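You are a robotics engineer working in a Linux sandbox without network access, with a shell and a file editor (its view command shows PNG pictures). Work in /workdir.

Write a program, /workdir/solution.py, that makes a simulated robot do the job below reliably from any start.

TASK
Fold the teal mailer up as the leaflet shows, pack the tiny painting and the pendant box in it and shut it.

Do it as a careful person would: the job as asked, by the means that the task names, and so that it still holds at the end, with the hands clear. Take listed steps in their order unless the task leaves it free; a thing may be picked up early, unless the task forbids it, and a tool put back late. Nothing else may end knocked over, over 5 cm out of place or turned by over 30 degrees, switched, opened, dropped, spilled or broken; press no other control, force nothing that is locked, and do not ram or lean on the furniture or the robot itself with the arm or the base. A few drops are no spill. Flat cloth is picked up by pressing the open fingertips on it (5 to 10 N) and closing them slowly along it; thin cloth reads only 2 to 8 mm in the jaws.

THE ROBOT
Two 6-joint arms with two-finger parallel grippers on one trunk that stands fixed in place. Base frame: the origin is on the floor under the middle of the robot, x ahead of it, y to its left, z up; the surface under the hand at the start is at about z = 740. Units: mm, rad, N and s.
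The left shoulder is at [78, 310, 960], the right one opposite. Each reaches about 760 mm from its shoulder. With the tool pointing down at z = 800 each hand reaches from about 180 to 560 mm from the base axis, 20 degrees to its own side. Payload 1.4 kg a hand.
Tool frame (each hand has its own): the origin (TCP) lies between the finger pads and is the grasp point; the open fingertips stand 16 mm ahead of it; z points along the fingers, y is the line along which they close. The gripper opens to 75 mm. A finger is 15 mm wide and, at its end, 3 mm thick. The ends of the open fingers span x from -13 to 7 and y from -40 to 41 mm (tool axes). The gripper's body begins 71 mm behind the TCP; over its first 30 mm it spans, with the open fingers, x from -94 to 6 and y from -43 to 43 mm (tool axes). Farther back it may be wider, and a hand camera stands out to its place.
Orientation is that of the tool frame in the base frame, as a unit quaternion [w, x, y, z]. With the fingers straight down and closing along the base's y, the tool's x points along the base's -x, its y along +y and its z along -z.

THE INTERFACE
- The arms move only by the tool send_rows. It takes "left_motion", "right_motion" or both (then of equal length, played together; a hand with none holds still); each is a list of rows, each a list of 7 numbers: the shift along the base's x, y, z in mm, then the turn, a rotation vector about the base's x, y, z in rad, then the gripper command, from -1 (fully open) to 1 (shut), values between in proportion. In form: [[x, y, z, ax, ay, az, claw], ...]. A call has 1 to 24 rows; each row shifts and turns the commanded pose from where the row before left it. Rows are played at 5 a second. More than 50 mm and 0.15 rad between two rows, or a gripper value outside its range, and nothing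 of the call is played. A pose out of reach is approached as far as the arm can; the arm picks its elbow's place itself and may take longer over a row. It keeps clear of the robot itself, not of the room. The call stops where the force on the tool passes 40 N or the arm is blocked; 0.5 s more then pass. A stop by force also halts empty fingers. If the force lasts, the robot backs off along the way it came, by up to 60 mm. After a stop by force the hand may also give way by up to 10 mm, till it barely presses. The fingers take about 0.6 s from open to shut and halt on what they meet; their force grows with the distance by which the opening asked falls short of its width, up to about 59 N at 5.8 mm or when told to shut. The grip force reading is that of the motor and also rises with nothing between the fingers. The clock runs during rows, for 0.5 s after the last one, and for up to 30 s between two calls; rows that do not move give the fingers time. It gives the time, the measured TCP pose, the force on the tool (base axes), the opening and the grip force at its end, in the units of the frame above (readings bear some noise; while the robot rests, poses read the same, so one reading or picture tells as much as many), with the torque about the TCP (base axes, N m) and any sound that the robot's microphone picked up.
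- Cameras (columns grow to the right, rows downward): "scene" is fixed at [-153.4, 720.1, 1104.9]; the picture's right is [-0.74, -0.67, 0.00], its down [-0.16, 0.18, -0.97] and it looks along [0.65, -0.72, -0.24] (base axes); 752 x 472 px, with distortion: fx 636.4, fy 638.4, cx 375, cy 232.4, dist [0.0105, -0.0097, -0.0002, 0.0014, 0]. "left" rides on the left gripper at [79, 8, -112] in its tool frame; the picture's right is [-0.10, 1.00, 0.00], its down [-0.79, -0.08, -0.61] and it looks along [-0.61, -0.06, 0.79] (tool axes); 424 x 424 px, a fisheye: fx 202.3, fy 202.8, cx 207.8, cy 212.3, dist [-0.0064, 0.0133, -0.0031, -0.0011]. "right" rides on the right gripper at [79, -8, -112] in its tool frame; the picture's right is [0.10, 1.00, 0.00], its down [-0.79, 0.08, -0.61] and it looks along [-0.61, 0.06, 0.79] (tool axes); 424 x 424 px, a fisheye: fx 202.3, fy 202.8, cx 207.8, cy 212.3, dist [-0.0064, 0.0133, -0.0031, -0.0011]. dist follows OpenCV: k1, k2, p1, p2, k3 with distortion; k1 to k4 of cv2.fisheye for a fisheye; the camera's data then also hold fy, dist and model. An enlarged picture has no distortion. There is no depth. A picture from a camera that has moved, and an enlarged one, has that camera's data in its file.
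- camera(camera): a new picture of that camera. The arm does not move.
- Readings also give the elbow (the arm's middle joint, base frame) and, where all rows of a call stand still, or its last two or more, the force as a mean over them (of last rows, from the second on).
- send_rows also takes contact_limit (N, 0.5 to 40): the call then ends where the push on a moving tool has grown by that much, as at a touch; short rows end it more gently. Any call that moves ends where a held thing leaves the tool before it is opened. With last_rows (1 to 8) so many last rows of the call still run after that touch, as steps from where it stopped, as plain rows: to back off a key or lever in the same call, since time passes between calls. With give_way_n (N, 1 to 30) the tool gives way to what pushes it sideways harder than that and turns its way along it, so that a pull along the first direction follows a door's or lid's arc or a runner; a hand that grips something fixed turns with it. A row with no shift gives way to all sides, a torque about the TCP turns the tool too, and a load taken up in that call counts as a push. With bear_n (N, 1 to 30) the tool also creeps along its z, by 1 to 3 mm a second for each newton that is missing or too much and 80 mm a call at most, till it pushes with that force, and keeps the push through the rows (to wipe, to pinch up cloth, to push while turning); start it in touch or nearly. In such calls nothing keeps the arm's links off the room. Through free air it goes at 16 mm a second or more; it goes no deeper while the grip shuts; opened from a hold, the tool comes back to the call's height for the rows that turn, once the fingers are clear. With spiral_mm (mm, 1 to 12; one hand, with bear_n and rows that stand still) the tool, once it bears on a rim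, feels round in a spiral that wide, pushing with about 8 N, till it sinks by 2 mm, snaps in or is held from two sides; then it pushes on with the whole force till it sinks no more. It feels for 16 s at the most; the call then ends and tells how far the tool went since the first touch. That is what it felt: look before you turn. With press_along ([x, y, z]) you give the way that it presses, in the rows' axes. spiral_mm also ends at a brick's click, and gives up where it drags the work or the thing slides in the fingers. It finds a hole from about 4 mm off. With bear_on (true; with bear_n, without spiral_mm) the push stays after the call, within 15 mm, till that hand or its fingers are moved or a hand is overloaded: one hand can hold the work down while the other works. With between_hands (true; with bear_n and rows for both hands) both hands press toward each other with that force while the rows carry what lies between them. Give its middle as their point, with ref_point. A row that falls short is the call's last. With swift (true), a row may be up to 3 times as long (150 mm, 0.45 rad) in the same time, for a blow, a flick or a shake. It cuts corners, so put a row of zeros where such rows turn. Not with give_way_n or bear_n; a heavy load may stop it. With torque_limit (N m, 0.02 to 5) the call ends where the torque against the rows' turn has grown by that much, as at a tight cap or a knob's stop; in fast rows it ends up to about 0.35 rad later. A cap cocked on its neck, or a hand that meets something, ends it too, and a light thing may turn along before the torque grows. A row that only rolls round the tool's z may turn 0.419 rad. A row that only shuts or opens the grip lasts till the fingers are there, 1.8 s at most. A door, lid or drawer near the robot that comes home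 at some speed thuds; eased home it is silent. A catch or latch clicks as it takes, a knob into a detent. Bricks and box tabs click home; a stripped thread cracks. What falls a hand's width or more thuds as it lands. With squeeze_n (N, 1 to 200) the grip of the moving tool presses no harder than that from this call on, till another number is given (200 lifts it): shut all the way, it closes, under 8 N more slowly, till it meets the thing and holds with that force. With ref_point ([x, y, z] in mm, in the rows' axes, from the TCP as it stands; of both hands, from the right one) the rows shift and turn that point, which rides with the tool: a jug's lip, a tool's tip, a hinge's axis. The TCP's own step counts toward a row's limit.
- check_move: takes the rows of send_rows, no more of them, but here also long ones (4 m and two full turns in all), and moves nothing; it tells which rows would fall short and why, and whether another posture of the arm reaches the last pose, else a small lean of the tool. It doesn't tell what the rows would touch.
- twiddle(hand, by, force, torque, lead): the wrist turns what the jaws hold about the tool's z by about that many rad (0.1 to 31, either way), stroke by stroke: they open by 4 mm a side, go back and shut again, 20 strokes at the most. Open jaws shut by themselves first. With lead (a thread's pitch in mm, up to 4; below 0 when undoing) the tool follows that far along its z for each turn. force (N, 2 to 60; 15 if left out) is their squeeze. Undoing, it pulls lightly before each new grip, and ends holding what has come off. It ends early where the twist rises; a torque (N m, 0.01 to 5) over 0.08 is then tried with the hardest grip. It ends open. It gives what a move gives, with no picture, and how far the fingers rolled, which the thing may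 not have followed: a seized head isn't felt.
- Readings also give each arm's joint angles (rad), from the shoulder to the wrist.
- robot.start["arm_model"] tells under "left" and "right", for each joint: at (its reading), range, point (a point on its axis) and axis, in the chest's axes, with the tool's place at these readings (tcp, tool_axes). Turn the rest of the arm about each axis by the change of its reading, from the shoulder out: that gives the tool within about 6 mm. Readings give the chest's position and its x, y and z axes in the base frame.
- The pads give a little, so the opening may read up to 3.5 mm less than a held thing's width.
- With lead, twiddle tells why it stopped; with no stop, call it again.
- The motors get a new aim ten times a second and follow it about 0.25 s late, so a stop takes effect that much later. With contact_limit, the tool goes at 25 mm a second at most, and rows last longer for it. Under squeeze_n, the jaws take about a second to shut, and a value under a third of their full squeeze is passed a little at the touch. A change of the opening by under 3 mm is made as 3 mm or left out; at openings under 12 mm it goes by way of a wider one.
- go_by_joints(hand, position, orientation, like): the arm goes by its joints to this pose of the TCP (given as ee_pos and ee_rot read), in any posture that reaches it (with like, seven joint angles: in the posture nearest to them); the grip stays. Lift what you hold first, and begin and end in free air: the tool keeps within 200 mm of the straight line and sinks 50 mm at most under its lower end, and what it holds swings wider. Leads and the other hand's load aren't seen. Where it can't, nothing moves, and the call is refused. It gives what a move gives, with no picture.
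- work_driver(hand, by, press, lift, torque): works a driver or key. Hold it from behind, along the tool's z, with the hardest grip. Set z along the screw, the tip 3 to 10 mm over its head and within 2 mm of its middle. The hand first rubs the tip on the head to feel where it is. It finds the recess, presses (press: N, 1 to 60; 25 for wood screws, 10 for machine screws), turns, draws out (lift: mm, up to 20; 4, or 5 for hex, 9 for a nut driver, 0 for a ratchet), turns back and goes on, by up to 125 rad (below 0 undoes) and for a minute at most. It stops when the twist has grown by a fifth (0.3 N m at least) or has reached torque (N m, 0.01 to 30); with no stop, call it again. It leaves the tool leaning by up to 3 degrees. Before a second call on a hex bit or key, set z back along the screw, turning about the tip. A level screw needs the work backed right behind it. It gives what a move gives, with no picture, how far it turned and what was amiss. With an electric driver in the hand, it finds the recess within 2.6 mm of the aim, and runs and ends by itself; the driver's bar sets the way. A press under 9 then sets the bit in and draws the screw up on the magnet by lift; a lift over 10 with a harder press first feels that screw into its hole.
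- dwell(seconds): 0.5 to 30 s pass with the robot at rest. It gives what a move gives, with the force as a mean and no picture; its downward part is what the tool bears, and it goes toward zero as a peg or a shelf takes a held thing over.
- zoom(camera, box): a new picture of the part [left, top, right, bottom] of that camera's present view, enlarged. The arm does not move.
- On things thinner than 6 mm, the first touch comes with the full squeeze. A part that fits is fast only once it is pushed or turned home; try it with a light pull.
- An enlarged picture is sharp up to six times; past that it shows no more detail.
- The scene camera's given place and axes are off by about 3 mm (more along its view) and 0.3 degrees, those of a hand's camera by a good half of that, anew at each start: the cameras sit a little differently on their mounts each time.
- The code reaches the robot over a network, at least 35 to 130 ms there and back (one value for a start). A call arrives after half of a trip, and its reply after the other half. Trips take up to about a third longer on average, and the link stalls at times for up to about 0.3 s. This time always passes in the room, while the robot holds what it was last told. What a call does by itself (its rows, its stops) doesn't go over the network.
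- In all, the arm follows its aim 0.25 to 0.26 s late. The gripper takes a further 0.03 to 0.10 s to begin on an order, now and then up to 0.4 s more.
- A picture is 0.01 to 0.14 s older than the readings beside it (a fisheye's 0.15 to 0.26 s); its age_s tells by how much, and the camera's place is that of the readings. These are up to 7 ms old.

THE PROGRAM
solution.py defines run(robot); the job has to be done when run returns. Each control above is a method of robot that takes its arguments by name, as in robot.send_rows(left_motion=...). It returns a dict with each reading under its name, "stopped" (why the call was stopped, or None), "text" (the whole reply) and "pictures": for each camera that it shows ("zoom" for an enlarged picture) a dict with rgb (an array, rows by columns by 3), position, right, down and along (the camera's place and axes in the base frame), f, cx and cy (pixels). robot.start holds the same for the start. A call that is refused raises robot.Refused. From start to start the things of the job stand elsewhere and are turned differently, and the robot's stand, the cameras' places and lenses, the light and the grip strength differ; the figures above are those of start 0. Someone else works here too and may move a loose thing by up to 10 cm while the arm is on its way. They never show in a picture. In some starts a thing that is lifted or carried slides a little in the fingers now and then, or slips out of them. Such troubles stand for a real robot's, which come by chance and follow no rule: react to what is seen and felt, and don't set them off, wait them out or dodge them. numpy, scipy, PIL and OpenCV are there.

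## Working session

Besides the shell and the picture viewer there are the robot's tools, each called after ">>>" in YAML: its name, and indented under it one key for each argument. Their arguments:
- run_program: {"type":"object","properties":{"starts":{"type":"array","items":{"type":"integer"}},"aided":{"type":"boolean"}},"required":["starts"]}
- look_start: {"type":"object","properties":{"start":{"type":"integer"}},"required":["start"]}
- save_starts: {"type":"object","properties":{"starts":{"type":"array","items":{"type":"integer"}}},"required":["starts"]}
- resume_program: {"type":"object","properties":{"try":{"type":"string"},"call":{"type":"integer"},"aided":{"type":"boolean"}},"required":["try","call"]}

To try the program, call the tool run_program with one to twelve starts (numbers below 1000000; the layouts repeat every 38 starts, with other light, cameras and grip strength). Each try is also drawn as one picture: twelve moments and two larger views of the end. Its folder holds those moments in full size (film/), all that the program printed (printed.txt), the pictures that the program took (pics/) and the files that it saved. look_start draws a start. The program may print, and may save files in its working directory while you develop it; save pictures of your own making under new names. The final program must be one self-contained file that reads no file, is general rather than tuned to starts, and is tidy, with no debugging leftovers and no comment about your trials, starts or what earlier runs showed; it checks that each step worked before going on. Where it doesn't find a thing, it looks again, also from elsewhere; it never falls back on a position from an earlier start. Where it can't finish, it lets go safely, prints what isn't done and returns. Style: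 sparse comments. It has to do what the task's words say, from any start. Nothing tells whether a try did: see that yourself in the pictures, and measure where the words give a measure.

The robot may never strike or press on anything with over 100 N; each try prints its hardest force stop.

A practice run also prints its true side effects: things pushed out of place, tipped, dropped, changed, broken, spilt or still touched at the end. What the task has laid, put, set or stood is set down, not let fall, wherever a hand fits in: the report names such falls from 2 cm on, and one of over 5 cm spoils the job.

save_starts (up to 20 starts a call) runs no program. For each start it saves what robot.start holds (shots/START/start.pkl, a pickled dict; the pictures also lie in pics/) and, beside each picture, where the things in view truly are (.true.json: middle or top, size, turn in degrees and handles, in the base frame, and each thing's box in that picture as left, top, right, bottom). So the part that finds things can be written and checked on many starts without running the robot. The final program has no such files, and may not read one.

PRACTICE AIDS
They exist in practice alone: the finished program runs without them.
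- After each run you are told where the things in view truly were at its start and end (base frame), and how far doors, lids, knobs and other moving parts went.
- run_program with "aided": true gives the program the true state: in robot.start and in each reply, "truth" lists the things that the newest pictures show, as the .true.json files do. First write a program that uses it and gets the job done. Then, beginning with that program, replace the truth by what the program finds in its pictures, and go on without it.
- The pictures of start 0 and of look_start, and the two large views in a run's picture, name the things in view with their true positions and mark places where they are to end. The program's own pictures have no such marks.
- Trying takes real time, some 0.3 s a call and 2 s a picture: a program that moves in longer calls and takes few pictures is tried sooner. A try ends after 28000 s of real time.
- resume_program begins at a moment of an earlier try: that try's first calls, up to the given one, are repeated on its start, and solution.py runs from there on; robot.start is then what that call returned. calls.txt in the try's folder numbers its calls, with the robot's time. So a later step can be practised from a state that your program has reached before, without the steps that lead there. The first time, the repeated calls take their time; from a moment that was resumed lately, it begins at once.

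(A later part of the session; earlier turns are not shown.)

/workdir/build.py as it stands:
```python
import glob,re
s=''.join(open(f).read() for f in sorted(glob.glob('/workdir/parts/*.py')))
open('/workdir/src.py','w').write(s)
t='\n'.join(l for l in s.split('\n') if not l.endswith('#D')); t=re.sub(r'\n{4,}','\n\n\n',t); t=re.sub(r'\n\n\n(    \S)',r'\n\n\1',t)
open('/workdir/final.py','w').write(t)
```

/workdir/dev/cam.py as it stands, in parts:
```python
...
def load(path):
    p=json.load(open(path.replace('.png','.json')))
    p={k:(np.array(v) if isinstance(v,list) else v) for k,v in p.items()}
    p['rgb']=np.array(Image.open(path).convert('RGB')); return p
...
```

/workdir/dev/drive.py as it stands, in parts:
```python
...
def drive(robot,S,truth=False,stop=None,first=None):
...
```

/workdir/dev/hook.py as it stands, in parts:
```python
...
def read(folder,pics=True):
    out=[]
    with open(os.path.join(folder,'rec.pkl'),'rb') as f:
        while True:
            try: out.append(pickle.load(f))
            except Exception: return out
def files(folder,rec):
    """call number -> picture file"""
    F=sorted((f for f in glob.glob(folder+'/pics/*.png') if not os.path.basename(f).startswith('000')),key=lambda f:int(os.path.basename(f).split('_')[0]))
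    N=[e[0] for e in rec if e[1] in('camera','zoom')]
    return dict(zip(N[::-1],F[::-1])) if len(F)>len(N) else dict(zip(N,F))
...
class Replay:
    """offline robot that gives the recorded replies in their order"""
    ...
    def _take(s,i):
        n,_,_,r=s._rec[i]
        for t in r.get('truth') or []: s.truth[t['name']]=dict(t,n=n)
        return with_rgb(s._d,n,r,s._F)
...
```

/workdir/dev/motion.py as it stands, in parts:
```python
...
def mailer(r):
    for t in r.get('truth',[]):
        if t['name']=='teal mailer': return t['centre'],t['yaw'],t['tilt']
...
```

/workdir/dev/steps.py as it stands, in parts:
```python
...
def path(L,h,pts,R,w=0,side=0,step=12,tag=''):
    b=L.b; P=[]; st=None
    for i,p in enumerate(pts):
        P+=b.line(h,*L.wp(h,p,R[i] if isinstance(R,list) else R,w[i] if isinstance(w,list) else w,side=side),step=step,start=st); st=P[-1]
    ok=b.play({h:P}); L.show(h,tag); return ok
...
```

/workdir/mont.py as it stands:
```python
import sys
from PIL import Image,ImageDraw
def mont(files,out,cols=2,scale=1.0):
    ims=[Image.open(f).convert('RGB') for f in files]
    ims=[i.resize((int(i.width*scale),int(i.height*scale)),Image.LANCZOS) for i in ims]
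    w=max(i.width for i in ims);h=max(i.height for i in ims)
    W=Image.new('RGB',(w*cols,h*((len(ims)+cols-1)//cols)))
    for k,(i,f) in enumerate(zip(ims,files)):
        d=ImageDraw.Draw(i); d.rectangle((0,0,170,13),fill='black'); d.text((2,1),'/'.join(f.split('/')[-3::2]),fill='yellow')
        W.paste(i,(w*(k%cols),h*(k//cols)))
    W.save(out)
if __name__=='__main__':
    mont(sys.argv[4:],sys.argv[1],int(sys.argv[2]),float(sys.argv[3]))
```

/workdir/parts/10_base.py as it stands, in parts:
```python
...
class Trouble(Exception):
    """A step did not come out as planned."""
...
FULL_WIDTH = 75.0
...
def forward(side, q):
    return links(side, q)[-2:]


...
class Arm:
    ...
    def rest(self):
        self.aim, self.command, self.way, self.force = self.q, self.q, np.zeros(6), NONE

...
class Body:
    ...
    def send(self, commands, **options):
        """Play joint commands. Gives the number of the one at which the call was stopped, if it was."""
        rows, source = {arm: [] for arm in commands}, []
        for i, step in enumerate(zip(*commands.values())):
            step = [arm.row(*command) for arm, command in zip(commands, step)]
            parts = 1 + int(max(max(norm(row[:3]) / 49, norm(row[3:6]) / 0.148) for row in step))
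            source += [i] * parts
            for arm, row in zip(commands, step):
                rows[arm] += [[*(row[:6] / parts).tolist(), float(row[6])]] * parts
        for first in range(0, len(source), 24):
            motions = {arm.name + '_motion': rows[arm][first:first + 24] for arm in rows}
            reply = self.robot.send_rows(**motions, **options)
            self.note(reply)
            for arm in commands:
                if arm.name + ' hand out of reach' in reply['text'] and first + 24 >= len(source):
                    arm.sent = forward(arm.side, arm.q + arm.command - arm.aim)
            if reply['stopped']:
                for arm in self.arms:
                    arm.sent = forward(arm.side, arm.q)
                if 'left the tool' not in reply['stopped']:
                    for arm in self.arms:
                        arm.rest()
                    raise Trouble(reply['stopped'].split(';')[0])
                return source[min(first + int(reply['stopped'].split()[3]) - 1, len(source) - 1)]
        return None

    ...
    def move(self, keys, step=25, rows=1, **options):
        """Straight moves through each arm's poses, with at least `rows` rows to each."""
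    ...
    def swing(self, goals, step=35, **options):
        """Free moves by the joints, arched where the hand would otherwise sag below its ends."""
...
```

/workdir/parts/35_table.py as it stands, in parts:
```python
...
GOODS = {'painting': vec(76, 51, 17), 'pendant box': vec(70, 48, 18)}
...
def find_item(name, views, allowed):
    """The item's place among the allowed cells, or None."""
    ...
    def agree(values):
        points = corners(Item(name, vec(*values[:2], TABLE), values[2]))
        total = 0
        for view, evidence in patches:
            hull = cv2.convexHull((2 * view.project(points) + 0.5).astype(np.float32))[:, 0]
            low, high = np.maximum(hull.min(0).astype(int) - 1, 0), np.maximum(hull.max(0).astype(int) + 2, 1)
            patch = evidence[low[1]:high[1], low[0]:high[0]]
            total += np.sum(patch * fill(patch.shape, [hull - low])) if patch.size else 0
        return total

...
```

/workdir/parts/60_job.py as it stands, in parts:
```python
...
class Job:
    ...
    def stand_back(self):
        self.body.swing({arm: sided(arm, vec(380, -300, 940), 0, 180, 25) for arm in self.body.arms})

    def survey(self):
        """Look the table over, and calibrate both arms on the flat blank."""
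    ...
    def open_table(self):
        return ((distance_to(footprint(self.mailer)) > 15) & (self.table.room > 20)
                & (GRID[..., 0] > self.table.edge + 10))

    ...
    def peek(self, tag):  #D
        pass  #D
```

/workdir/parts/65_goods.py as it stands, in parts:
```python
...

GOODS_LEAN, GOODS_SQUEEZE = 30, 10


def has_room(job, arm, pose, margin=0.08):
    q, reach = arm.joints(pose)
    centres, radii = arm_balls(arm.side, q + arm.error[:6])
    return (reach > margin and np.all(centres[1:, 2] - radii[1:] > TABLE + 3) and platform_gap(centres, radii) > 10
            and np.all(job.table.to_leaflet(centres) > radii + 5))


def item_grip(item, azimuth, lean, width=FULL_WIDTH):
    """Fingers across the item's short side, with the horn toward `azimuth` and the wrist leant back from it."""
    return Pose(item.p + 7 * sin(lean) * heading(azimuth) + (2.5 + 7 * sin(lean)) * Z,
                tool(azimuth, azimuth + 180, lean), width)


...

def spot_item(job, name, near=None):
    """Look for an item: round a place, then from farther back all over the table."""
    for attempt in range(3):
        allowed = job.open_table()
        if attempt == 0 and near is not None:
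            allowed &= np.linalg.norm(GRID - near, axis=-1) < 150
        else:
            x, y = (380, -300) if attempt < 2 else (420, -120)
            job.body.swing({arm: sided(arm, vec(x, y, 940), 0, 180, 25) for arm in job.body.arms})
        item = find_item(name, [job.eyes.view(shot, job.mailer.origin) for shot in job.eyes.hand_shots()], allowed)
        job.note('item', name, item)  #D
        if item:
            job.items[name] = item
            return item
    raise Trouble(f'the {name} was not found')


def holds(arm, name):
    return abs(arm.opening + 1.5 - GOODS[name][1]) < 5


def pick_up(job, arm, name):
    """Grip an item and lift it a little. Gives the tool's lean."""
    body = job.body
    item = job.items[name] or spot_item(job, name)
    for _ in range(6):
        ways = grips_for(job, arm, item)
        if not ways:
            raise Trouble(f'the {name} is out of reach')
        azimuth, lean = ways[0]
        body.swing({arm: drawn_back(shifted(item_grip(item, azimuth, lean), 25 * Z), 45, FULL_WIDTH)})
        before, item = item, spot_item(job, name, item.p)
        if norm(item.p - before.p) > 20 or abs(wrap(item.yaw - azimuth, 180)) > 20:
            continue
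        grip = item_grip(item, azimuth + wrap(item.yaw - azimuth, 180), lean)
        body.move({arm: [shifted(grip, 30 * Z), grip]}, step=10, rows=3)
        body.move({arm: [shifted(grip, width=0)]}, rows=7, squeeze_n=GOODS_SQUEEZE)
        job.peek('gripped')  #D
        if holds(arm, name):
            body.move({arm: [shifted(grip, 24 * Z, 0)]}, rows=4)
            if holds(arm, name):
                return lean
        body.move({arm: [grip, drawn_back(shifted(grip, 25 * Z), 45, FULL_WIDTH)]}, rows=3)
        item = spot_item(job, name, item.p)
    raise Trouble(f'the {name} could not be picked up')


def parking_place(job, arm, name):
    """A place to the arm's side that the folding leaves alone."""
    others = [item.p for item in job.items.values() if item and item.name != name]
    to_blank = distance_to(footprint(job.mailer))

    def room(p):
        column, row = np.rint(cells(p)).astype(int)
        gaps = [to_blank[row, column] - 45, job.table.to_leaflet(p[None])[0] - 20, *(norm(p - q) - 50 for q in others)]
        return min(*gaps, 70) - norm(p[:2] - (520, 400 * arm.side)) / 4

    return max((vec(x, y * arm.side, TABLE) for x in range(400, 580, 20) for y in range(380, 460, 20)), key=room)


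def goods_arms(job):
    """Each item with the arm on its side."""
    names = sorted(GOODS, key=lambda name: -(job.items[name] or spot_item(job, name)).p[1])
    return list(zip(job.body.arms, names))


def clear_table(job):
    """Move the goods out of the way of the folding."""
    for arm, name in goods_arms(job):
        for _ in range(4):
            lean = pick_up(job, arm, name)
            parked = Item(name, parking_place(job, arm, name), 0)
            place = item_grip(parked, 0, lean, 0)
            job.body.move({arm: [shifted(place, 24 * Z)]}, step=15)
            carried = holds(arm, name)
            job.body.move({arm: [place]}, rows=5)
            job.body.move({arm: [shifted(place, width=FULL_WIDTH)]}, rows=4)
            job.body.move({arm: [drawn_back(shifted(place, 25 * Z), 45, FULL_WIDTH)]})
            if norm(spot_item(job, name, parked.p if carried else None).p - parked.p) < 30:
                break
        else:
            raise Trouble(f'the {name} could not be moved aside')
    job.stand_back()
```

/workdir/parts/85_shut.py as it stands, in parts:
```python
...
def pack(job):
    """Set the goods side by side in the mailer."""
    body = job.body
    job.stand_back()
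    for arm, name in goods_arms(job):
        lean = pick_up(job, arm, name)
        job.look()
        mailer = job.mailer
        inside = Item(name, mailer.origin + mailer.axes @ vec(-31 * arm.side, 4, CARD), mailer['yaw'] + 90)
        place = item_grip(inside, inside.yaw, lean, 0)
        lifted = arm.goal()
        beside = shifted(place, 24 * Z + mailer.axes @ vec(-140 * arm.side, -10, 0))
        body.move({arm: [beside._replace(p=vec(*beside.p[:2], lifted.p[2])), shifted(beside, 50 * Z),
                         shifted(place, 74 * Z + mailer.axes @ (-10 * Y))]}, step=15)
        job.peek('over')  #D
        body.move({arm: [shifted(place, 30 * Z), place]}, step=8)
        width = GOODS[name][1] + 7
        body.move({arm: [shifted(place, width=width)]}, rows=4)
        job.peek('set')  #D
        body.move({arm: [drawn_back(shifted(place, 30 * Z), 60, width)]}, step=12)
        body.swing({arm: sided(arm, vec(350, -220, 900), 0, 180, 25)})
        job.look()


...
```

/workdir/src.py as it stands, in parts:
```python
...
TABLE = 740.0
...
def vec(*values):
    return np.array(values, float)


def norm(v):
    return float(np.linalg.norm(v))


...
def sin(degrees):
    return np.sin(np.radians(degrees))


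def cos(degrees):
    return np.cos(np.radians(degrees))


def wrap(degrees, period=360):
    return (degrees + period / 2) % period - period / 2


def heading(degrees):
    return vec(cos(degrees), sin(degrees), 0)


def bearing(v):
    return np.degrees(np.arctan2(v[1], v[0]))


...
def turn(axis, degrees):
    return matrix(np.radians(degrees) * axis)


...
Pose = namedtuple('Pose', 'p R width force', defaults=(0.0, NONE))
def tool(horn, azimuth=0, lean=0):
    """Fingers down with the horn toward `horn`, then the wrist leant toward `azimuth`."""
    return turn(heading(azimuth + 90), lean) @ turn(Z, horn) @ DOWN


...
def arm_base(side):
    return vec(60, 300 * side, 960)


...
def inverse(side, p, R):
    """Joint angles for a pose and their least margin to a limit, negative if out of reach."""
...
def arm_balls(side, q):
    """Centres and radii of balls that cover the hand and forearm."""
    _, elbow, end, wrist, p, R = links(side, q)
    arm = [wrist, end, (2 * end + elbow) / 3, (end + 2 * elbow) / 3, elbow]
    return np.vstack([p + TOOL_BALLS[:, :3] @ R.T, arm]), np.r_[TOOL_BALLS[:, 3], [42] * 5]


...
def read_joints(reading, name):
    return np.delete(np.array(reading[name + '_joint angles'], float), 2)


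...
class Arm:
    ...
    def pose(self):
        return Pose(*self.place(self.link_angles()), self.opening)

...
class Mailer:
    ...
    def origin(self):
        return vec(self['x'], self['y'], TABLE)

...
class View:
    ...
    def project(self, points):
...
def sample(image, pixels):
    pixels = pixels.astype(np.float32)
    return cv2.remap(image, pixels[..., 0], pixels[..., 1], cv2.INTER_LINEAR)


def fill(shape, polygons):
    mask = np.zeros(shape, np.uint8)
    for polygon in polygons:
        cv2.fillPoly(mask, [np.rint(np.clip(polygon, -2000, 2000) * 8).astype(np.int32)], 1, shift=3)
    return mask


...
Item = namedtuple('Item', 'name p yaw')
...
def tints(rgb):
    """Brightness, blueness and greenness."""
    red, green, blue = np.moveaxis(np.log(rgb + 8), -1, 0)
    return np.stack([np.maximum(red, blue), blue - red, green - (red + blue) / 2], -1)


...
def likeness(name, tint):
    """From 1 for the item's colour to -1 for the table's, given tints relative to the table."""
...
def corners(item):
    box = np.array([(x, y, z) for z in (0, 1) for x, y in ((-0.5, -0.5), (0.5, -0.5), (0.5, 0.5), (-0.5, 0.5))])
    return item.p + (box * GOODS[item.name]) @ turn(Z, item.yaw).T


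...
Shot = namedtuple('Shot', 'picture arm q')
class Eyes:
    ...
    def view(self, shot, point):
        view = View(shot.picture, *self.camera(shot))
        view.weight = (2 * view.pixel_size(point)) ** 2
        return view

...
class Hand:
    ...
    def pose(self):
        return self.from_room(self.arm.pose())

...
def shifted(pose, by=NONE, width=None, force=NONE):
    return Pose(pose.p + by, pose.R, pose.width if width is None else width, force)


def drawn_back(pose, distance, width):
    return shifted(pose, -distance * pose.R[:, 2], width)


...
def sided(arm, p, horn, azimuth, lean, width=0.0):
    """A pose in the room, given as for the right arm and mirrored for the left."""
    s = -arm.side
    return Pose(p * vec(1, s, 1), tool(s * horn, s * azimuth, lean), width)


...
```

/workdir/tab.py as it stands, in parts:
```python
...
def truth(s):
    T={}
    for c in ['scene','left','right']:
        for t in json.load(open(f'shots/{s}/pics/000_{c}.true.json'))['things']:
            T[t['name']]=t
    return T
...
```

```bash
cd /workdir && ls runs/066_start44/pics | tr '\n' ' ' | head -c 1500; echo; python3 - <<'E'
import sys; sys.path[:0]=['dev','.']
import hook, numpy as np
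rec=hook.read('runs/066_start44')
for n,name,kw,r in rec[40:52]:
    if 'left_ee_pos' in r: print(n,name,{k:(v if not k.endswith('motion') else len(v)) for k,v in kw.items()},r['left_ee_pos'],r['left_gripper_width'],r['left_grasp_force'],r.get('stopped'))
F=hook.files('runs/066_start44',rec); print({k:v[-20:] for k,v in F.items() if 40<k<60})
rec=hook.read('runs/066_start42');F=hook.files('runs/066_start42',rec); print({k:v[-20:] for k,v in F.items() if 58<k<70})
E
```

```text
000_left.json 000_left.png 000_right.json 000_right.png 000_scene.json 000_scene.png 003_left.json 003_left.png 004_right.json 004_right.png 005_zoom.json 005_zoom.png 009_left.json 009_left.png 010_right.json 010_right.png 014_left.json 014_left.png 015_right.json 015_right.png 019_left.json 019_left.png 020_right.json 020_right.png 023_left.json 023_left.png 024_right.json 024_right.png 028_left.json 028_left.png 029_right.json 029_right.png 032_left.json 032_left.png 033_right.json 033_right.png 037_left.json 037_left.png 038_right.json 038_right.png 042_left.json 042_left.png 043_right.json 043_right.png 044_zoom.json 044_zoom.png 051_left.json 051_left.png 052_right.json 052_right.png 056_zoom.json 056_zoom.png 059_left.json 059_left.png 060_right.json 060_right.png 064_left.json 064_left.png 065_right.json 065_right.png 068_left.json 068_left.png 069_right.json 069_right.png 073_left.json 073_left.png 074_right.json 074_right.png 078_left.json 078_left.png 079_right.json 079_right.png 083_zoom.json 083_zoom.png 086_left.json 086_left.png 087_right.json 087_right.png 091_left.json 091_left.png 092_right.json 092_right.png 096_zoom.json 096_zoom.png 099_left.json 099_left.png 100_right.json 100_right.png 104_left.json 104_left.png 105_right.json 105_right.png 109_left.json 109_left.png 110_right.json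 110_right.png 114_zoom.json 114_zoom.png 117_left.json 117_left.png 118_right.json 118_right.png 119_zoom.json 119_zoom.png 
40 dwell {'seconds': 0.5} [316.3, 249.2, 942.0] 0.0 39.3 None
41 send_rows {'left_motion': 15} [499.8, 183.9, 843.5] 74.8 0.0 None
42 dwell {'seconds': 0.5} [497.1, 187.7, 845.3] 74.8 0.1 None
45 send_rows {'left_motion': 9} [501.6, 292.5, 792.4] 74.8 0.0 None
46 send_rows {'left_motion': 7, 'squeeze_n': 10} [502.4, 292.5, 790.2] 0.0 13.8 None
48 send_rows {'left_motion': 7} [506.0, 262.5, 858.1] 75.0 0.1 None
49 dwell {'seconds': 0.5} [502.1, 263.9, 857.7] 75.0 0.1 None
{43: '44/pics/051_left.png', 44: '4/pics/052_right.png', 47: '44/pics/056_zoom.png', 50: '44/pics/059_left.png', 51: '4/pics/060_right.png', 54: '44/pics/064_left.png', 55: '4/pics/065_right.png', 58: '44/pics/068_left.png', 59: '4/pics/069_right.png'}
{59: '2/pics/068_right.png', 62: '42/pics/072_left.png', 63: '2/pics/073_right.png', 66: '42/pics/077_left.png', 67: '2/pics/078_right.png'}
```

```bash
cd /workdir && cat > /tmp/r44.py <<'E'
import sys; sys.path[:0]=['/workdir/dev','/workdir']
import hook, numpy as np, src as S
rec=hook.read('runs/066_start44')
pos={a:np.array(rec[0][3][a+'_ee_pos']) for a in('left','right')}
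for n,name,kw,r in rec[1:70]:
    if name=='send_rows':
        for a in pos:
            if a+'_motion' in kw: pos[a]=pos[a]+np.array(kw[a+'_motion'])[:,:3].sum(0)
        print(n,[(a[0],np.rint(pos[a]),np.rint(r[a+'_ee_pos']-pos[a])) for a in pos if a+'_motion' in kw], np.round(r['left_joint angles'],2), np.round(r['left_wrist_force']))
E
python3 /tmp/r44.py | sed 's/array//g'; python3 mont.py /tmp/m.png 3 1 runs/066_start44/pics/051_left.png runs/066_start44/pics/056_zoom.png runs/066_start42/pics/073_right.png
```

```text
1 [('l', ([377., 303., 954.]), ([-2., -2., -2.])), ('r', ([ 377., -303.,  954.]), ([-1.,  1., -3.]))] [ 0.  -0.1  0.   2.   0.8  1.6  0. ] [ 2. -1.  0.]
6 [('l', ([230., 106., 874.]), ([-3.,  2., -2.])), ('r', ([229., -45., 877.]), ([-4., -1., -6.]))] [ 1.1 -0.4  0.   2.7  0.3  2.2  1.5] [ 0. -1.  0.]
10 [('l', ([356., 107., 862.]), ([-84., -14.,  12.])), ('r', ([355., -46., 862.]), ([-85.,  14.,   8.]))] [ 0.8 -0.1  0.   2.4  0.5  2.   1.3] [-1.  1. -1.]
14 [('l', ([481.,  96., 856.]), ([-86., -14.,  18.])), ('r', ([568., -49., 857.]), ([-91.,  11., -10.]))] [ 0.4  0.2  0.   2.3 -0.1  1.3  0.7] [-0.  0.  1.]
18 [('l', ([484., 189., 824.]), ([-87., -13.,  10.])), ('r', ([ 447., -148.,  838.]), ([-91.,  12.,  -5.]))] [-0.1  0.6  0.   2.6 -1.   0.6  0.8] [0. 1. 1.]
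22 [('l', ([492., 191., 846.]), ([-84., -11.,  11.])), ('r', ([ 429., -142.,  834.]), ([-93.,  13.,   2.]))] [-0.1  0.7  0.   1.9  1.   0.1 -2. ] [-2. -1.  1.]
26 [('l', ([436.,  93., 873.]), ([-96., -13.,   5.])), ('r', ([439., -70., 825.]), ([-94.,  14.,   7.]))] [ 0.3  0.3  0.   2.1  0.6  0.5 -1.9] [ 0. -0. -2.]
30 [('l', ([332., 109., 903.]), ([-89., -17.,  15.])), ('r', ([379., -89., 875.]), ([-92.,  16.,   0.]))] [ 0.6 -0.5  0.   2.6  0.4  0.8 -1.7] [ 2. -1.  2.]
34 [('l', ([233., 161., 920.]), ([-94., -22.,   8.])), ('r', ([ 298., -140.,  927.]), ([-91.,  19.,  -3.]))] [ 1.4 -1.3  0.   2.8  0.7  1.7 -0.8] [-0. -0. -1.]
39 [('l', ([413., 260., 939.]), ([-97., -11.,   3.])), ('r', ([ 467., -313.,  947.]), ([-89.,   9.,   3.]))] [ 0.2 -0.6  0.   2.6  0.3  1.6  0.1] [-2.  0. -1.]
41 [('l', ([589., 200., 831.]), ([-89., -16.,  12.]))] [0.5 0.8 0.  1.3 1.1 2.5 1.8] [-3.  3. -1.]
45 [('l', ([586., 308., 770.]), ([-85., -16.,  22.]))] [0.3 0.7 0.  1.8 0.5 2.5 1.4] [-0. -1.  1.]
46 [('l', ([586., 308., 770.]), ([-84., -16.,  20.]))] [0.3 0.8 0.  1.8 0.4 2.5 1.4] [1. 0. 2.]
48 [('l', ([593., 273., 857.]), ([-87., -11.,   1.]))] [0.3 0.6 0.  1.6 0.7 2.5 1.5] [-0.  1. -1.]
52 [('l', ([588., 270., 851.]), ([-90., -11.,   3.]))] [0.3 0.6 0.  1.7 0.7 2.5 1.5] [ 2. -2. -1.]
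56 [('l', ([579., 256., 841.]), ([-87., -12.,  17.]))] [0.4 0.6 0.  1.6 0.8 2.5 1.6] [-3.  2.  1.]
60 [('l', ([504., 371., 978.]), ([-83.,  -9.,  13.])), ('r', ([ 462., -312.,  947.]), ([-84.,  12.,   5.]))] [-0.3 -0.2  0.   2.2  0.3  1.2 -0.1] [ 2. -1. -0.]
64 [('l', ([602., 228., 839.]), ([-90., -15.,  11.]))] [0.4 0.7 0.  1.5 0.8 2.5 1.6] [-3.  2.  0.]
68 [('l', ([595., 306., 772.]), ([-85., -16.,  23.]))] [0.3 0.8 0.  1.7 0.4 2.5 1.4] [-1. -0.  2.]
69 [('l', ([595., 306., 772.]), ([-84., -16.,  22.]))] [0.3 0.8 0.  1.7 0.4 2.5 1.4] [-1. -0.  1.]
```

View /tmp/m.png

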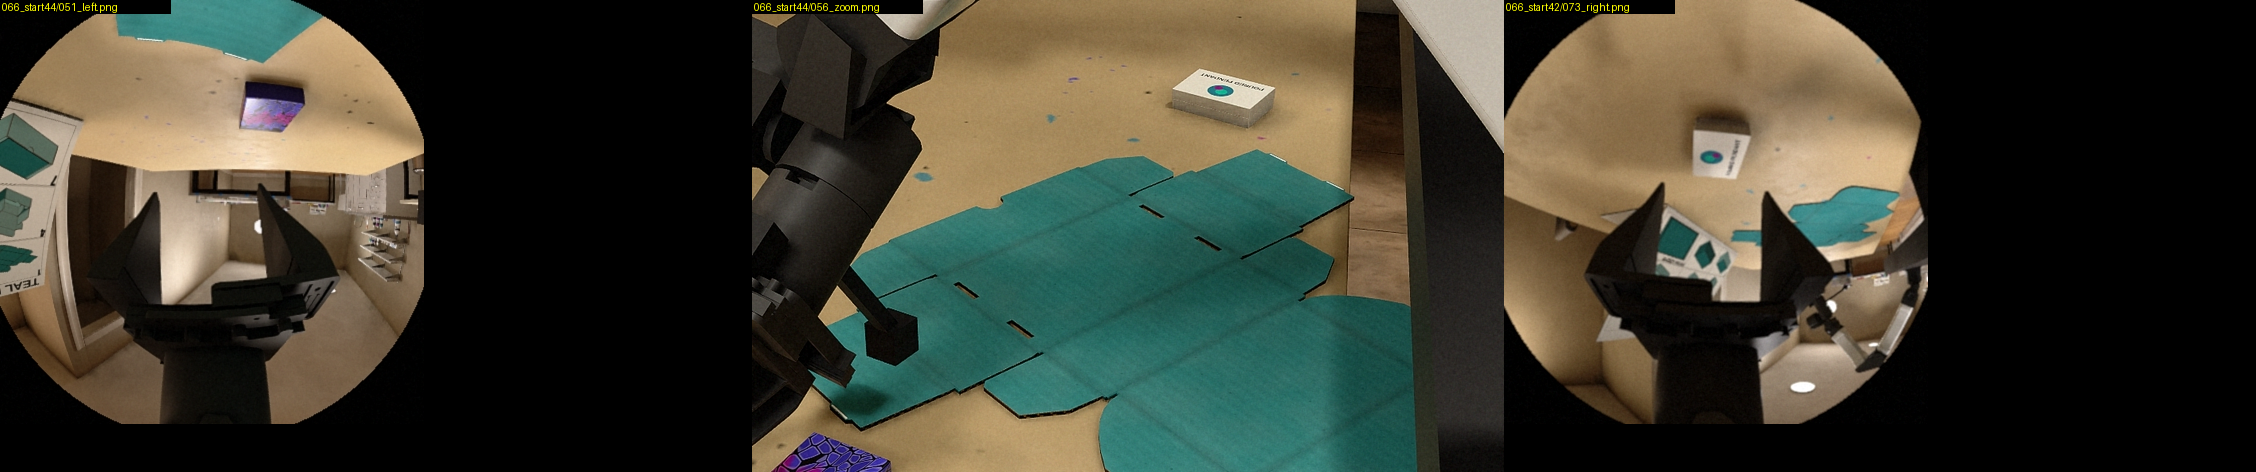

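```bash
cd /workdir && cat tab.py | head -30; cat > /tmp/reach.py <<'E'
import sys; sys.path[:0]=['/workdir/dev','/workdir']
import numpy as np, src as S, tab
from src import *
def ok(side,pose,margin=0.08):
    q,reach=inverse(side,pose.p,pose.R)
    if reach<margin: return False
    c,r=arm_balls(side,q)
    return np.all(c[1:,2]-r[1:]>TABLE+3)
def grip(item,half,skew,lean,roll,back):
    az=item.yaw+half
    R=turn(heading(az+skew),roll)@tool(az+skew,az+skew+180,lean)
    return Pose(item.p-back*heading(az)+7*sin(lean)*heading(az+skew)+(2.5+7*sin(lean)+abs(sin(roll))*30)*Z,R,75)
def best(side,item,skews,rolls,backs):
    for back in backs:
      for skew in skews:
        for roll in rolls:
          for half in(0,180):
            if cos(item.yaw+half-bearing(item.p-arm_base(side)))<-0.5: continue
            for lean in range(0,60,5):
                if ok(side,grip(item,half,skew,lean,roll,back)): return back,skew,roll,lean
for name,a in(('plain',([0],[0],[0])),('back',([0],[0],[20])),('skew',([0,15,-15,25,-25],[0],[20])),('roll',([0,15,-15,25,-25],[0,8,-8],[20]))):
    o=[]
    for d in range(0,91,15):
        r=520
        while best(1,Item('painting',vec(60+r,300,TABLE),d),*a) and r<800: r+=10
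        o.append(r-10)
    print(name,o)
for n in range(38):
    T=tab.truth(n)
    for nm,side in(('tiny painting',1),('pendant box',-1)):
        t=T[nm]; p=vec(*t['centre'][:2],TABLE); d=p-arm_base(side); r=norm(d[:2])
        if r>540: print(n,nm,t['centre'],round(r),round(wrap(t['yaw']-bearing(d),180)),best(side,Item('painting',p,t['yaw']),[0,15,-15,25,-25],[0],[0,20]))
E
python3 /tmp/reach.py
```

```text
import json,pickle,numpy as np
def truth(s):
    T={}
    for c in ['scene','left','right']:
        for t in json.load(open(f'shots/{s}/pics/000_{c}.true.json'))['things']:
            T[t['name']]=t
    return T
if __name__=='__main__':
  names=set()
  for s in range(38):
    T=truth(s); names|=set(T)
    d=pickle.load(open(f'shots/{s}/start.pkl','rb'))
    f=lambda n:(T[n]['centre'],T[n]['size'],T[n]['yaw']) if n in T else None
    print(s,f('teal mailer'),f('tiny painting'),f('pendant box'),d['pictures']['scene']['position'])
  print(sorted(names))
plain [690, 680, 660, 640, 600, 550, 520]
back [710, 700, 680, 650, 600, 540, 520]
skew [710, 710, 700, 690, 660, 630, 570]
roll [710, 710, 700, 700, 680, 650, 610]
0 tiny painting [702.0, 85.0, 748.0] 677 25 (0, -15, 0, 50)
2 tiny painting [626.0, 262.0, 748.0] 567 48 (0, 0, 0, 25)
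2 pendant box [632.0, -289.0, 749.0] 572 45 (0, 0, 0, 25)
3 tiny painting [629.0, 156.0, 748.0] 587 -77 (0, 15, 0, 45)
5 pendant box [666.0, -204.0, 749.0] 614 50 (0, 0, 0, 45)
8 tiny painting [565.0, 105.0, 748.0] 541 13 (0, 0, 0, 15)
12 pendant box [661.0, -369.0, 749.0] 605 -27 (0, 0, 0, 35)
19 tiny painting [654.0, 208.0, 748.0] 601 46 (0, 0, 0, 40)
22 tiny painting [596.0, 81.0, 748.0] 579 67 (0, -15, 0, 35)
23 pendant box [651.0, -365.0, 749.0] 595 -44 (0, 0, 0, 35)
27 pendant box [597.0, -239.0, 749.0] 540 -7 (0, 0, 0, 15)
35 pendant box [600.0, -347.0, 749.0] 542 -20 (0, 0, 0, 15)
```

```bash
cd /workdir && cat > /tmp/gap.py <<'E'
import sys; sys.path[:0]=['/workdir/dev','/workdir']
import numpy as np, src as S, hook
from src import *
def gap(ql,qr):
    (a,ra),(b,rb)=arm_balls(1,ql),arm_balls(-1,qr)
    return np.min(np.linalg.norm(a[:,None]-b,axis=-1)-ra[:,None]-rb)
rec=hook.read('runs/066_start44')
for n,name,kw,r in rec[1:40]:
    if name=='send_rows': print(n,round(gap(read_joints(r,'left'),read_joints(r,'right'))),end='; ')
print()
class A: 
    def __init__(s,side): s.side=side
for P in ([(-175, 45, 170, -40, 70), (-125, 5, 110, -80, 70), (-100, 25, 110, -80, 0),(-100, 60, 170, -80, 0), (-100, 60, 170, 0, 0), (-100, 45, 110, 40, 0),(-125, 45, 170, 80, 0), (-150, 45, 240, 80, 70)],
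 [(-170, 45, 170, -40, 90), (-125, 5, 110, -80, 95), (-100, 25, 110, -80, 30),(-100, 60, 170, -80, 0), (-100, 60, 170, 0, 0), (-100, 45, 110, 40, 20),(-125, 45, 170, 80, 20), (-150, 45, 240, 80, 70)]):
  for tx,ty in(360,0),(440,60),(360,-60):
    prev=None;o=[]
    for azimuth, lean, distance, spin, aside in P:
        Q=[]
        for side in(1,-1):
            pose = sided(A(side), -aside * Y, azimuth + 180 + spin, azimuth, lean)
            q,m=inverse(side,vec(tx,ty,TABLE) + pose.p - distance * pose.R[:, 2],pose.R);Q.append((q,m))
        if prev: o.append('(%d)'%min(gap(prev[0][0]+t*(Q[0][0]-prev[0][0]),prev[1][0]+t*(Q[1][0]-prev[1][0])) for t in np.linspace(0,1,11)))
        o.append('%d/%.2f'%(gap(Q[0][0],Q[1][0]),min(Q[0][1],Q[1][1]))); prev=Q
    print(tx,ty,*o)
E
python3 /tmp/gap.py; grep -h "TEXT" runs/064_*/log.txt | sort | uniq -c | head
```

```text
1 467; 6 36; 10 0; 14 112; 18 283; 22 285; 26 98; 30 109; 34 174; 39 433; 
360 0 39/0.42 (8) 59/0.66 (47) 47/1.00 (47) 283/0.51 (283) 283/0.51 (118) 118/0.57 (107) 125/0.20 (118) 178/0.30
440 60 39/0.35 (9) 59/0.39 (47) 47/0.74 (47) 283/0.49 (283) 283/0.49 (118) 118/0.30 (112) 125/0.17 (125) 178/0.24
360 -60 39/0.24 (13) 59/0.59 (47) 47/0.97 (47) 283/0.49 (283) 283/0.48 (118) 118/0.38 (109) 125/0.12 (117) 178/0.23
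360 0 124/0.28 (80) 109/0.67 (104) 107/0.99 (107) 283/0.51 (283) 283/0.51 (158) 158/0.54 (148) 165/0.17 (144) 178/0.30
440 60 124/0.28 (86) 109/0.44 (104) 107/0.78 (107) 283/0.49 (283) 283/0.49 (158) 158/0.22 (153) 165/0.09 (153) 178/0.24
360 -60 124/0.14 (86) 109/0.62 (104) 107/0.94 (107) 283/0.49 (283) 283/0.48 (158) 158/0.28 (150) 165/0.11 (142) 178/0.23grep: runs/064_*/log.txt: No such file or directory
```

```bash
cd /workdir && python3 - <<'E'
import re
def sub(f,a,b,n=1):
    s=open(f).read(); assert s.count(a)>=1,(f,a); open(f,'w').write(s.replace(a,b))
sub('parts/60_job.py','''                    (-175, 45, 170, -40, 70), (-125, 5, 110, -80, 70), (-100, 25, 110, -80, 0),
                    (-100, 60, 170, -80, 0), (-100, 60, 170, 0, 0), (-100, 45, 110, 40, 0),
                    (-125, 45, 170, 80, 0), (-150, 45, 240, 80, 70)]:''','''                    (-170, 45, 170, -40, 80), (-125, 5, 110, -80, 90), (-100, 25, 110, -80, 20),
                    (-100, 60, 170, -80, 0), (-100, 60, 170, 0, 0), (-100, 45, 110, 40, 0),
                    (-125, 45, 170, 80, 0), (-150, 45, 240, 80, 70)]:''')
sub('parts/10_base.py','''            if reply['stopped']:
                for arm in self.arms:
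                    arm.sent = forward(arm.side, arm.q)
                if 'left the tool' not in reply['stopped']:
                    for arm in self.arms:
                        arm.rest()
                    raise Trouble(reply['stopped'].split(';')[0])
                return source[min(first + int(reply['stopped'].split()[3]) - 1, len(source) - 1)]
''','''            stopped = reply['stopped'] or 'would meet' in reply['text'] and 'the arms are in each other\\'s way'
            if stopped:
                for arm in self.arms:
                    arm.sent = forward(arm.side, arm.q)
                if 'left the tool' not in stopped:
                    for arm in self.arms:
                        arm.rest()
                    raise Trouble(stopped.split(';')[0])
                return source[min(first + int(stopped.split()[3]) - 1, len(source) - 1)]
''')
sub('parts/35_table.py','''            hull = cv2.convexHull((2 * view.project(points) + 0.5).astype(np.float32))[:, 0]
            low, high = np.maximum(hull.min(0).astype(int) - 1, 0), np.maximum(hull.max(0).astype(int) + 2, 1)
            patch = evidence[low[1]:high[1], low[0]:high[0]]
            total += np.sum(patch * fill(patch.shape, [hull - low])) if patch.size else 0
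''','''            pixels = (2 * view.project(points) + 0.5).astype(np.float32)
            hull = cv2.convexHull(pixels)[:, 0]
            low, high = np.maximum(hull.min(0).astype(int) - 1, 0), np.maximum(hull.max(0).astype(int) + 2, 1)
            patch = evidence[low[1]:high[1], low[0]:high[0]]
            if patch.size:
                # A shaded side may take on the table's tint.
                top, whole = fill(patch.shape, [pixels[4:] - low]), fill(patch.shape, [hull - low])
                total += np.sum(np.where(top, patch, np.maximum(patch, 0.2 * patch) * 0.7) * whole)
''')
s=open('parts/65_goods.py').read()
a=s.index('def item_grip'); b=s.index('def spot_item')
s=s[:a]+'''def item_grip(item, way, width=FULL_WIDTH):
    """Fingers across the item's short side, with the horn toward its yaw and the wrist leant back from there."""
    azimuth, foot = item.yaw + way.skew, 7 * sin(way.lean)
    p = item.p - way.back * heading(item.yaw) + foot * heading(azimuth) + (2.5 + foot + 30 * abs(sin(way.roll))) * Z
    return Pose(p, turn(heading(azimuth), way.roll) @ tool(azimuth, azimuth + 180, way.lean), width)


def above_item(item, way):
    return drawn_back(shifted(item_grip(item, way), 25 * Z), 45, FULL_WIDTH)


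def choose_grip(job, arm, item, ways):
    """The plainest grip that the arm can reach: the item with its yaw from that end, and the way."""
    def cost(choice):
        item, way = choice
        return abs(way.lean - 30) + abs(item.yaw) / 4 + 3 * abs(way.skew) + 8 * abs(way.roll) + 2 * way.back

    choices = [(item._replace(yaw=wrap(item.yaw + half)), way) for half in (0, 180) for way in ways]
    return next((choice for choice in sorted(choices, key=cost)
                 if has_room(job, arm, item_grip(*choice)) and arm.reach(above_item(*choice)) > 0.03), None)


'''+s[b:]
s=s.replace('''GOODS_LEAN, GOODS_SQUEEZE = 30, 10
''','''GOODS_SQUEEZE = 10
Way = namedtuple('Way', 'lean skew roll back', defaults=(0, 0, 0))
PACKING_WAYS = [Way(30)]
ALL_WAYS = [Way(lean, skew, roll, back) for lean in range(0, 60, 5) for skew in (0, 12, -12, 24, -24)
            for roll in (0, 8, -8) for back in (0, 18)]
''')
a=s.index('def pick_up'); b=s.index('def parking_place')
s=s[:a]+'''def pick_up(job, arm, name, ways):
    """Grip an item in one of these ways and lift it a little. Gives the way, or None if none is in reach."""
    body = job.body
    item = job.items[name] or spot_item(job, name)
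    for _ in range(6):
        choice = choose_grip(job, arm, item, ways)
        if not choice:
            return None
        before, way = choice
        body.swing({arm: above_item(before, way)})
        item = spot_item(job, name, before.p)
        item = item._replace(yaw=before.yaw + wrap(item.yaw - before.yaw, 180))
        grip = item_grip(item, way)
        if norm(item.p - before.p) > 20 or abs(item.yaw - before.yaw) > 20 or not has_room(job, arm, grip, 0.02):
            continue
        body.move({arm: [shifted(grip, 30 * Z), grip]}, step=10, rows=3)
        body.move({arm: [shifted(grip, width=0)]}, rows=7, squeeze_n=GOODS_SQUEEZE)
        job.peek('gripped %s %.1f' % (way, arm.opening))  #D
        if holds(arm, name):
            body.move({arm: [shifted(grip, 18 * Z, 0)]}, rows=4)
            if holds(arm, name):
                return way
        body.move({arm: [grip, above_item(item, way)]}, rows=3)
        item = spot_item(job, name, item.p)
    raise Trouble(f'the {name} could not be picked up')


'''+s[b:]
s=s.replace('''    return abs(arm.opening + 1.5 - GOODS[name][1]) < 5''','''    return -7 < arm.opening - GOODS[name][1] < 14''')
a=s.index('def clear_table')
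s=s[:a]+'''def park(job, arm, name):
    """Set an item aside, lengthwise to the arm."""
    for _ in range(4):
        way = pick_up(job, arm, name, ALL_WAYS)
        if not way:
            raise Trouble(f'the {name} is out of reach')
        parked = Item(name, parking_place(job, arm, name), 0)
        place = item_grip(parked, way, 0)
        job.body.move({arm: [shifted(place, 18 * Z)]}, step=15)
        carried = holds(arm, name)
        job.body.move({arm: [place]}, rows=5)
        job.body.move({arm: [shifted(place, width=FULL_WIDTH)]}, rows=4)
        job.body.move({arm: [above_item(parked, way)]})
        if norm(spot_item(job, name, parked.p if carried else None).p - parked.p) < 30:
            return
    raise Trouble(f'the {name} could not be moved aside')


def clear_table(job):
    for arm, name in goods_arms(job):
        park(job, arm, name)
    job.stand_back()
'''
open('parts/65_goods.py','w').write(s)
sub('parts/85_shut.py','''        lean = pick_up(job, arm, name)
''','''        way = pick_up(job, arm, name, PACKING_WAYS)
        if not way:
            park(job, arm, name)
            way = pick_up(job, arm, name, PACKING_WAYS)
''')
sub('parts/85_shut.py','item_grip(inside, inside.yaw, lean, 0)','item_grip(inside, way, 0)')
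E
python3 build.py; cat > /tmp/it.py <<'E'
import sys; sys.path[:0]=['/workdir/dev','/workdir']
import numpy as np, src as S, hook, drive, time
for st in sys.argv[1:]:
    R=hook.Replay(st); job=S.Job(R); job.body.send=lambda *a,**k:None
    job.survey(); m=R.truth['teal mailer']; off=np.r_[job.mailer.origin[:2]-m['centre'][:2],0]
    def err(name,it):
        t=R.truth[drive.GOODS[name]]; return it and np.r_[(it.p-t['centre']-off)[:2],S.wrap(it.yaw-t['yaw'],180)]
    print(st,[err(*x) for x in job.items.items()])
    rec=R._rec; last=None
    for i,(n,name,kw,r) in enumerate(rec):
        if name=='dwell': last=r
        if n>40 and name=='camera' and kw['camera']=='right':
            shots=[S.Shot(R._take(k)['pictures'][a.name],a,S.read_joints(last,a.name)) for k,a in zip((i-1,i),job.body.arms)]
            views=[job.eyes.view(s,job.mailer.origin) for s in shots]
            print(n,[err(nm,S.find_item(nm,views,job.open_table())) for nm in S.GOODS])
E
python3 /tmp/it.py runs/066_start42 runs/066_start43 runs/066_start44 | sed 's/array//g'
```

```text
runs/066_start42 [([-3.1,  1.3,  1.5]), ([ 2.4, -3.9,  2. ])]
44 [([-3.6, -1.2,  1.5]), ([ 2.9, -5.2,  1.2])]
48 [([-4.7,  0.3,  0. ]), ([ 4.1, -5.2, -1.8])]
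59 [([1.2, 3.3, 0.8]), ([ 2.9, -4.8, -0.2])]
63 [([0.7, 4.3, 1.5]), ([ -3.1,   7.8, -82. ])]
67 [([-0.8,  3.7,  0.8]), ([ 5.7, -4.2,  0.5])]
71 [([-0.8,  4.7,  1.5]), ([ -3.1,   9.1, -83.5])]
75 [([-0.4,  4.3,  1.5]), ([ 5.2, -3.5,  0.5])]
79 [([-0.8,  3.3,  0. ]), ([ -3.1,   7.8, -85. ])]
83 [([-1.6,  3.7,  1.5]), ([ 4.8, -4.2, -1. ])]
runs/066_start43 [([-3.4, -0.4, -0.5]), ([3.8, 0.1, 4. ])]
44 [([-1.9, -3.4, -0.5]), ([ 8.1, -0.9,  0.2])]
55 [([-1.4,  3.6,  0. ]), ([5.1, 0.4, 1. ])]
runs/066_start44 [([-3. , -1.1,  0.5]), ([-0.6, -1.8,  0. ])]
44 [([ -3.4, -11.3,   1.2]), ([-1.5, -0.8, -1.5])]
51 [([ -2.6, -12.3,   0.5]), ([-1.1, -1.6, -1.5])]
55 [None, ([-0. , -1.6,  0. ])]
59 [None, ([-0.9, -2.1, -1.5])]
63 [([-3.4,  3.7,  3.5]), ([-1.6, -0.6, -1.5])]
67 [([ -2.5, -14. ,   1.2]), ([-0.9, -2.1, -3. ])]
74 [([ -2.5, -12. ,   0.5]), ([-1.6, -0.6,  0. ])]
78 [([ -2.9, -12. ,   0.5]), ([-2. , -0.6,  0. ])]
85 [None, ([-2.4, -0.2,  0. ])]
89 [([-3. ,  3.3,  2. ]), ([-2.8, -0.6,  0. ])]
93 [([ -3. , -12.1,   1.2]), ([-0.9, -2.1,  0. ])]
100 [([ -2.9, -13.1,   0.5]), ([-1.6, -0.6, -1.5])]
```

```bash
cd /workdir && cat > /tmp/it2.py <<'E'
import sys; sys.path[:0]=['/workdir/dev','/workdir']
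import numpy as np, src as S, hook, drive, time, cv2, pickle
from src import *
from PIL import Image
out=[]
for st,n0,k,name in(('runs/066_start42',63,1,'pendant box'),('runs/066_start44',44,0,'painting'),('runs/066_start42',48,0,'painting')):
    R=hook.Replay(st); job=pickle.load(open(st+'/state_40.pkl','rb'))[0]
    rec=R._rec; arm=job.body.arms[k]
    shot=Shot(R._take(n0-1+k)['pictures'][arm.name],arm,read_joints(rec[n0-2][3],arm.name)); view=job.eyes.view(shot,job.mailer.origin)
    t=R.truth[drive.GOODS[name]]; p=vec(*t['centre'][:2],TABLE)
    ring = p + np.array([radius * heading(a) for a in range(0, 360, 6) for radius in (60, 70, 80)])
    pixels=view.project(ring[None]); bare=sample(view.table,pixels)>0.9
    T=tints(view.rgb) - np.median(tints(sample(view.rgb, pixels))[bare], 0)
    ev=likeness(name,T); c=view.project(p).astype(int)
    it=find_item(name,[view],job.open_table()); print(it,t['centre'],t['yaw'])
    row=[]
    for im in(view.rgb,np.dstack([ev*127+128]*3),np.dstack([T[...,1]*400+128]*3)):
        im=cv2.resize(np.clip(im,0,255).astype(np.uint8),None,fx=3,fy=3)
        for x,col in((it,(255,0,0)),(Item(name,p,t['yaw']),(0,255,0))):
            px=(view.project(corners(x))*3+1).astype(np.int32); cv2.polylines(im,[px[4:]],True,col,1)
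        row.append(im[max(0,c[1]-55)*3:max(0,c[1]-55)*3+330,c[0]*3-165:c[0]*3+165])
    out.append(np.hstack(row))
Image.fromarray(np.vstack(out)).save('/tmp/m.png')
E
python3 /tmp/it2.py
```

```text
Item(name='pendant box', p=array([ 412.8, -424.2,  740. ]), yaw=np.float64(-39.0)) [411.0, -436.0, 749.0] -134.0
Item(name='painting', p=array([465.6, 238. , 740. ]), yaw=np.float64(75.0)) [465.0, 251.0, 748.0] -107.0
Item(name='painting', p=array([402.1, 230.5, 740. ]), yaw=np.float64(21.75)) [399.0, 226.0, 748.0] 21.0
```

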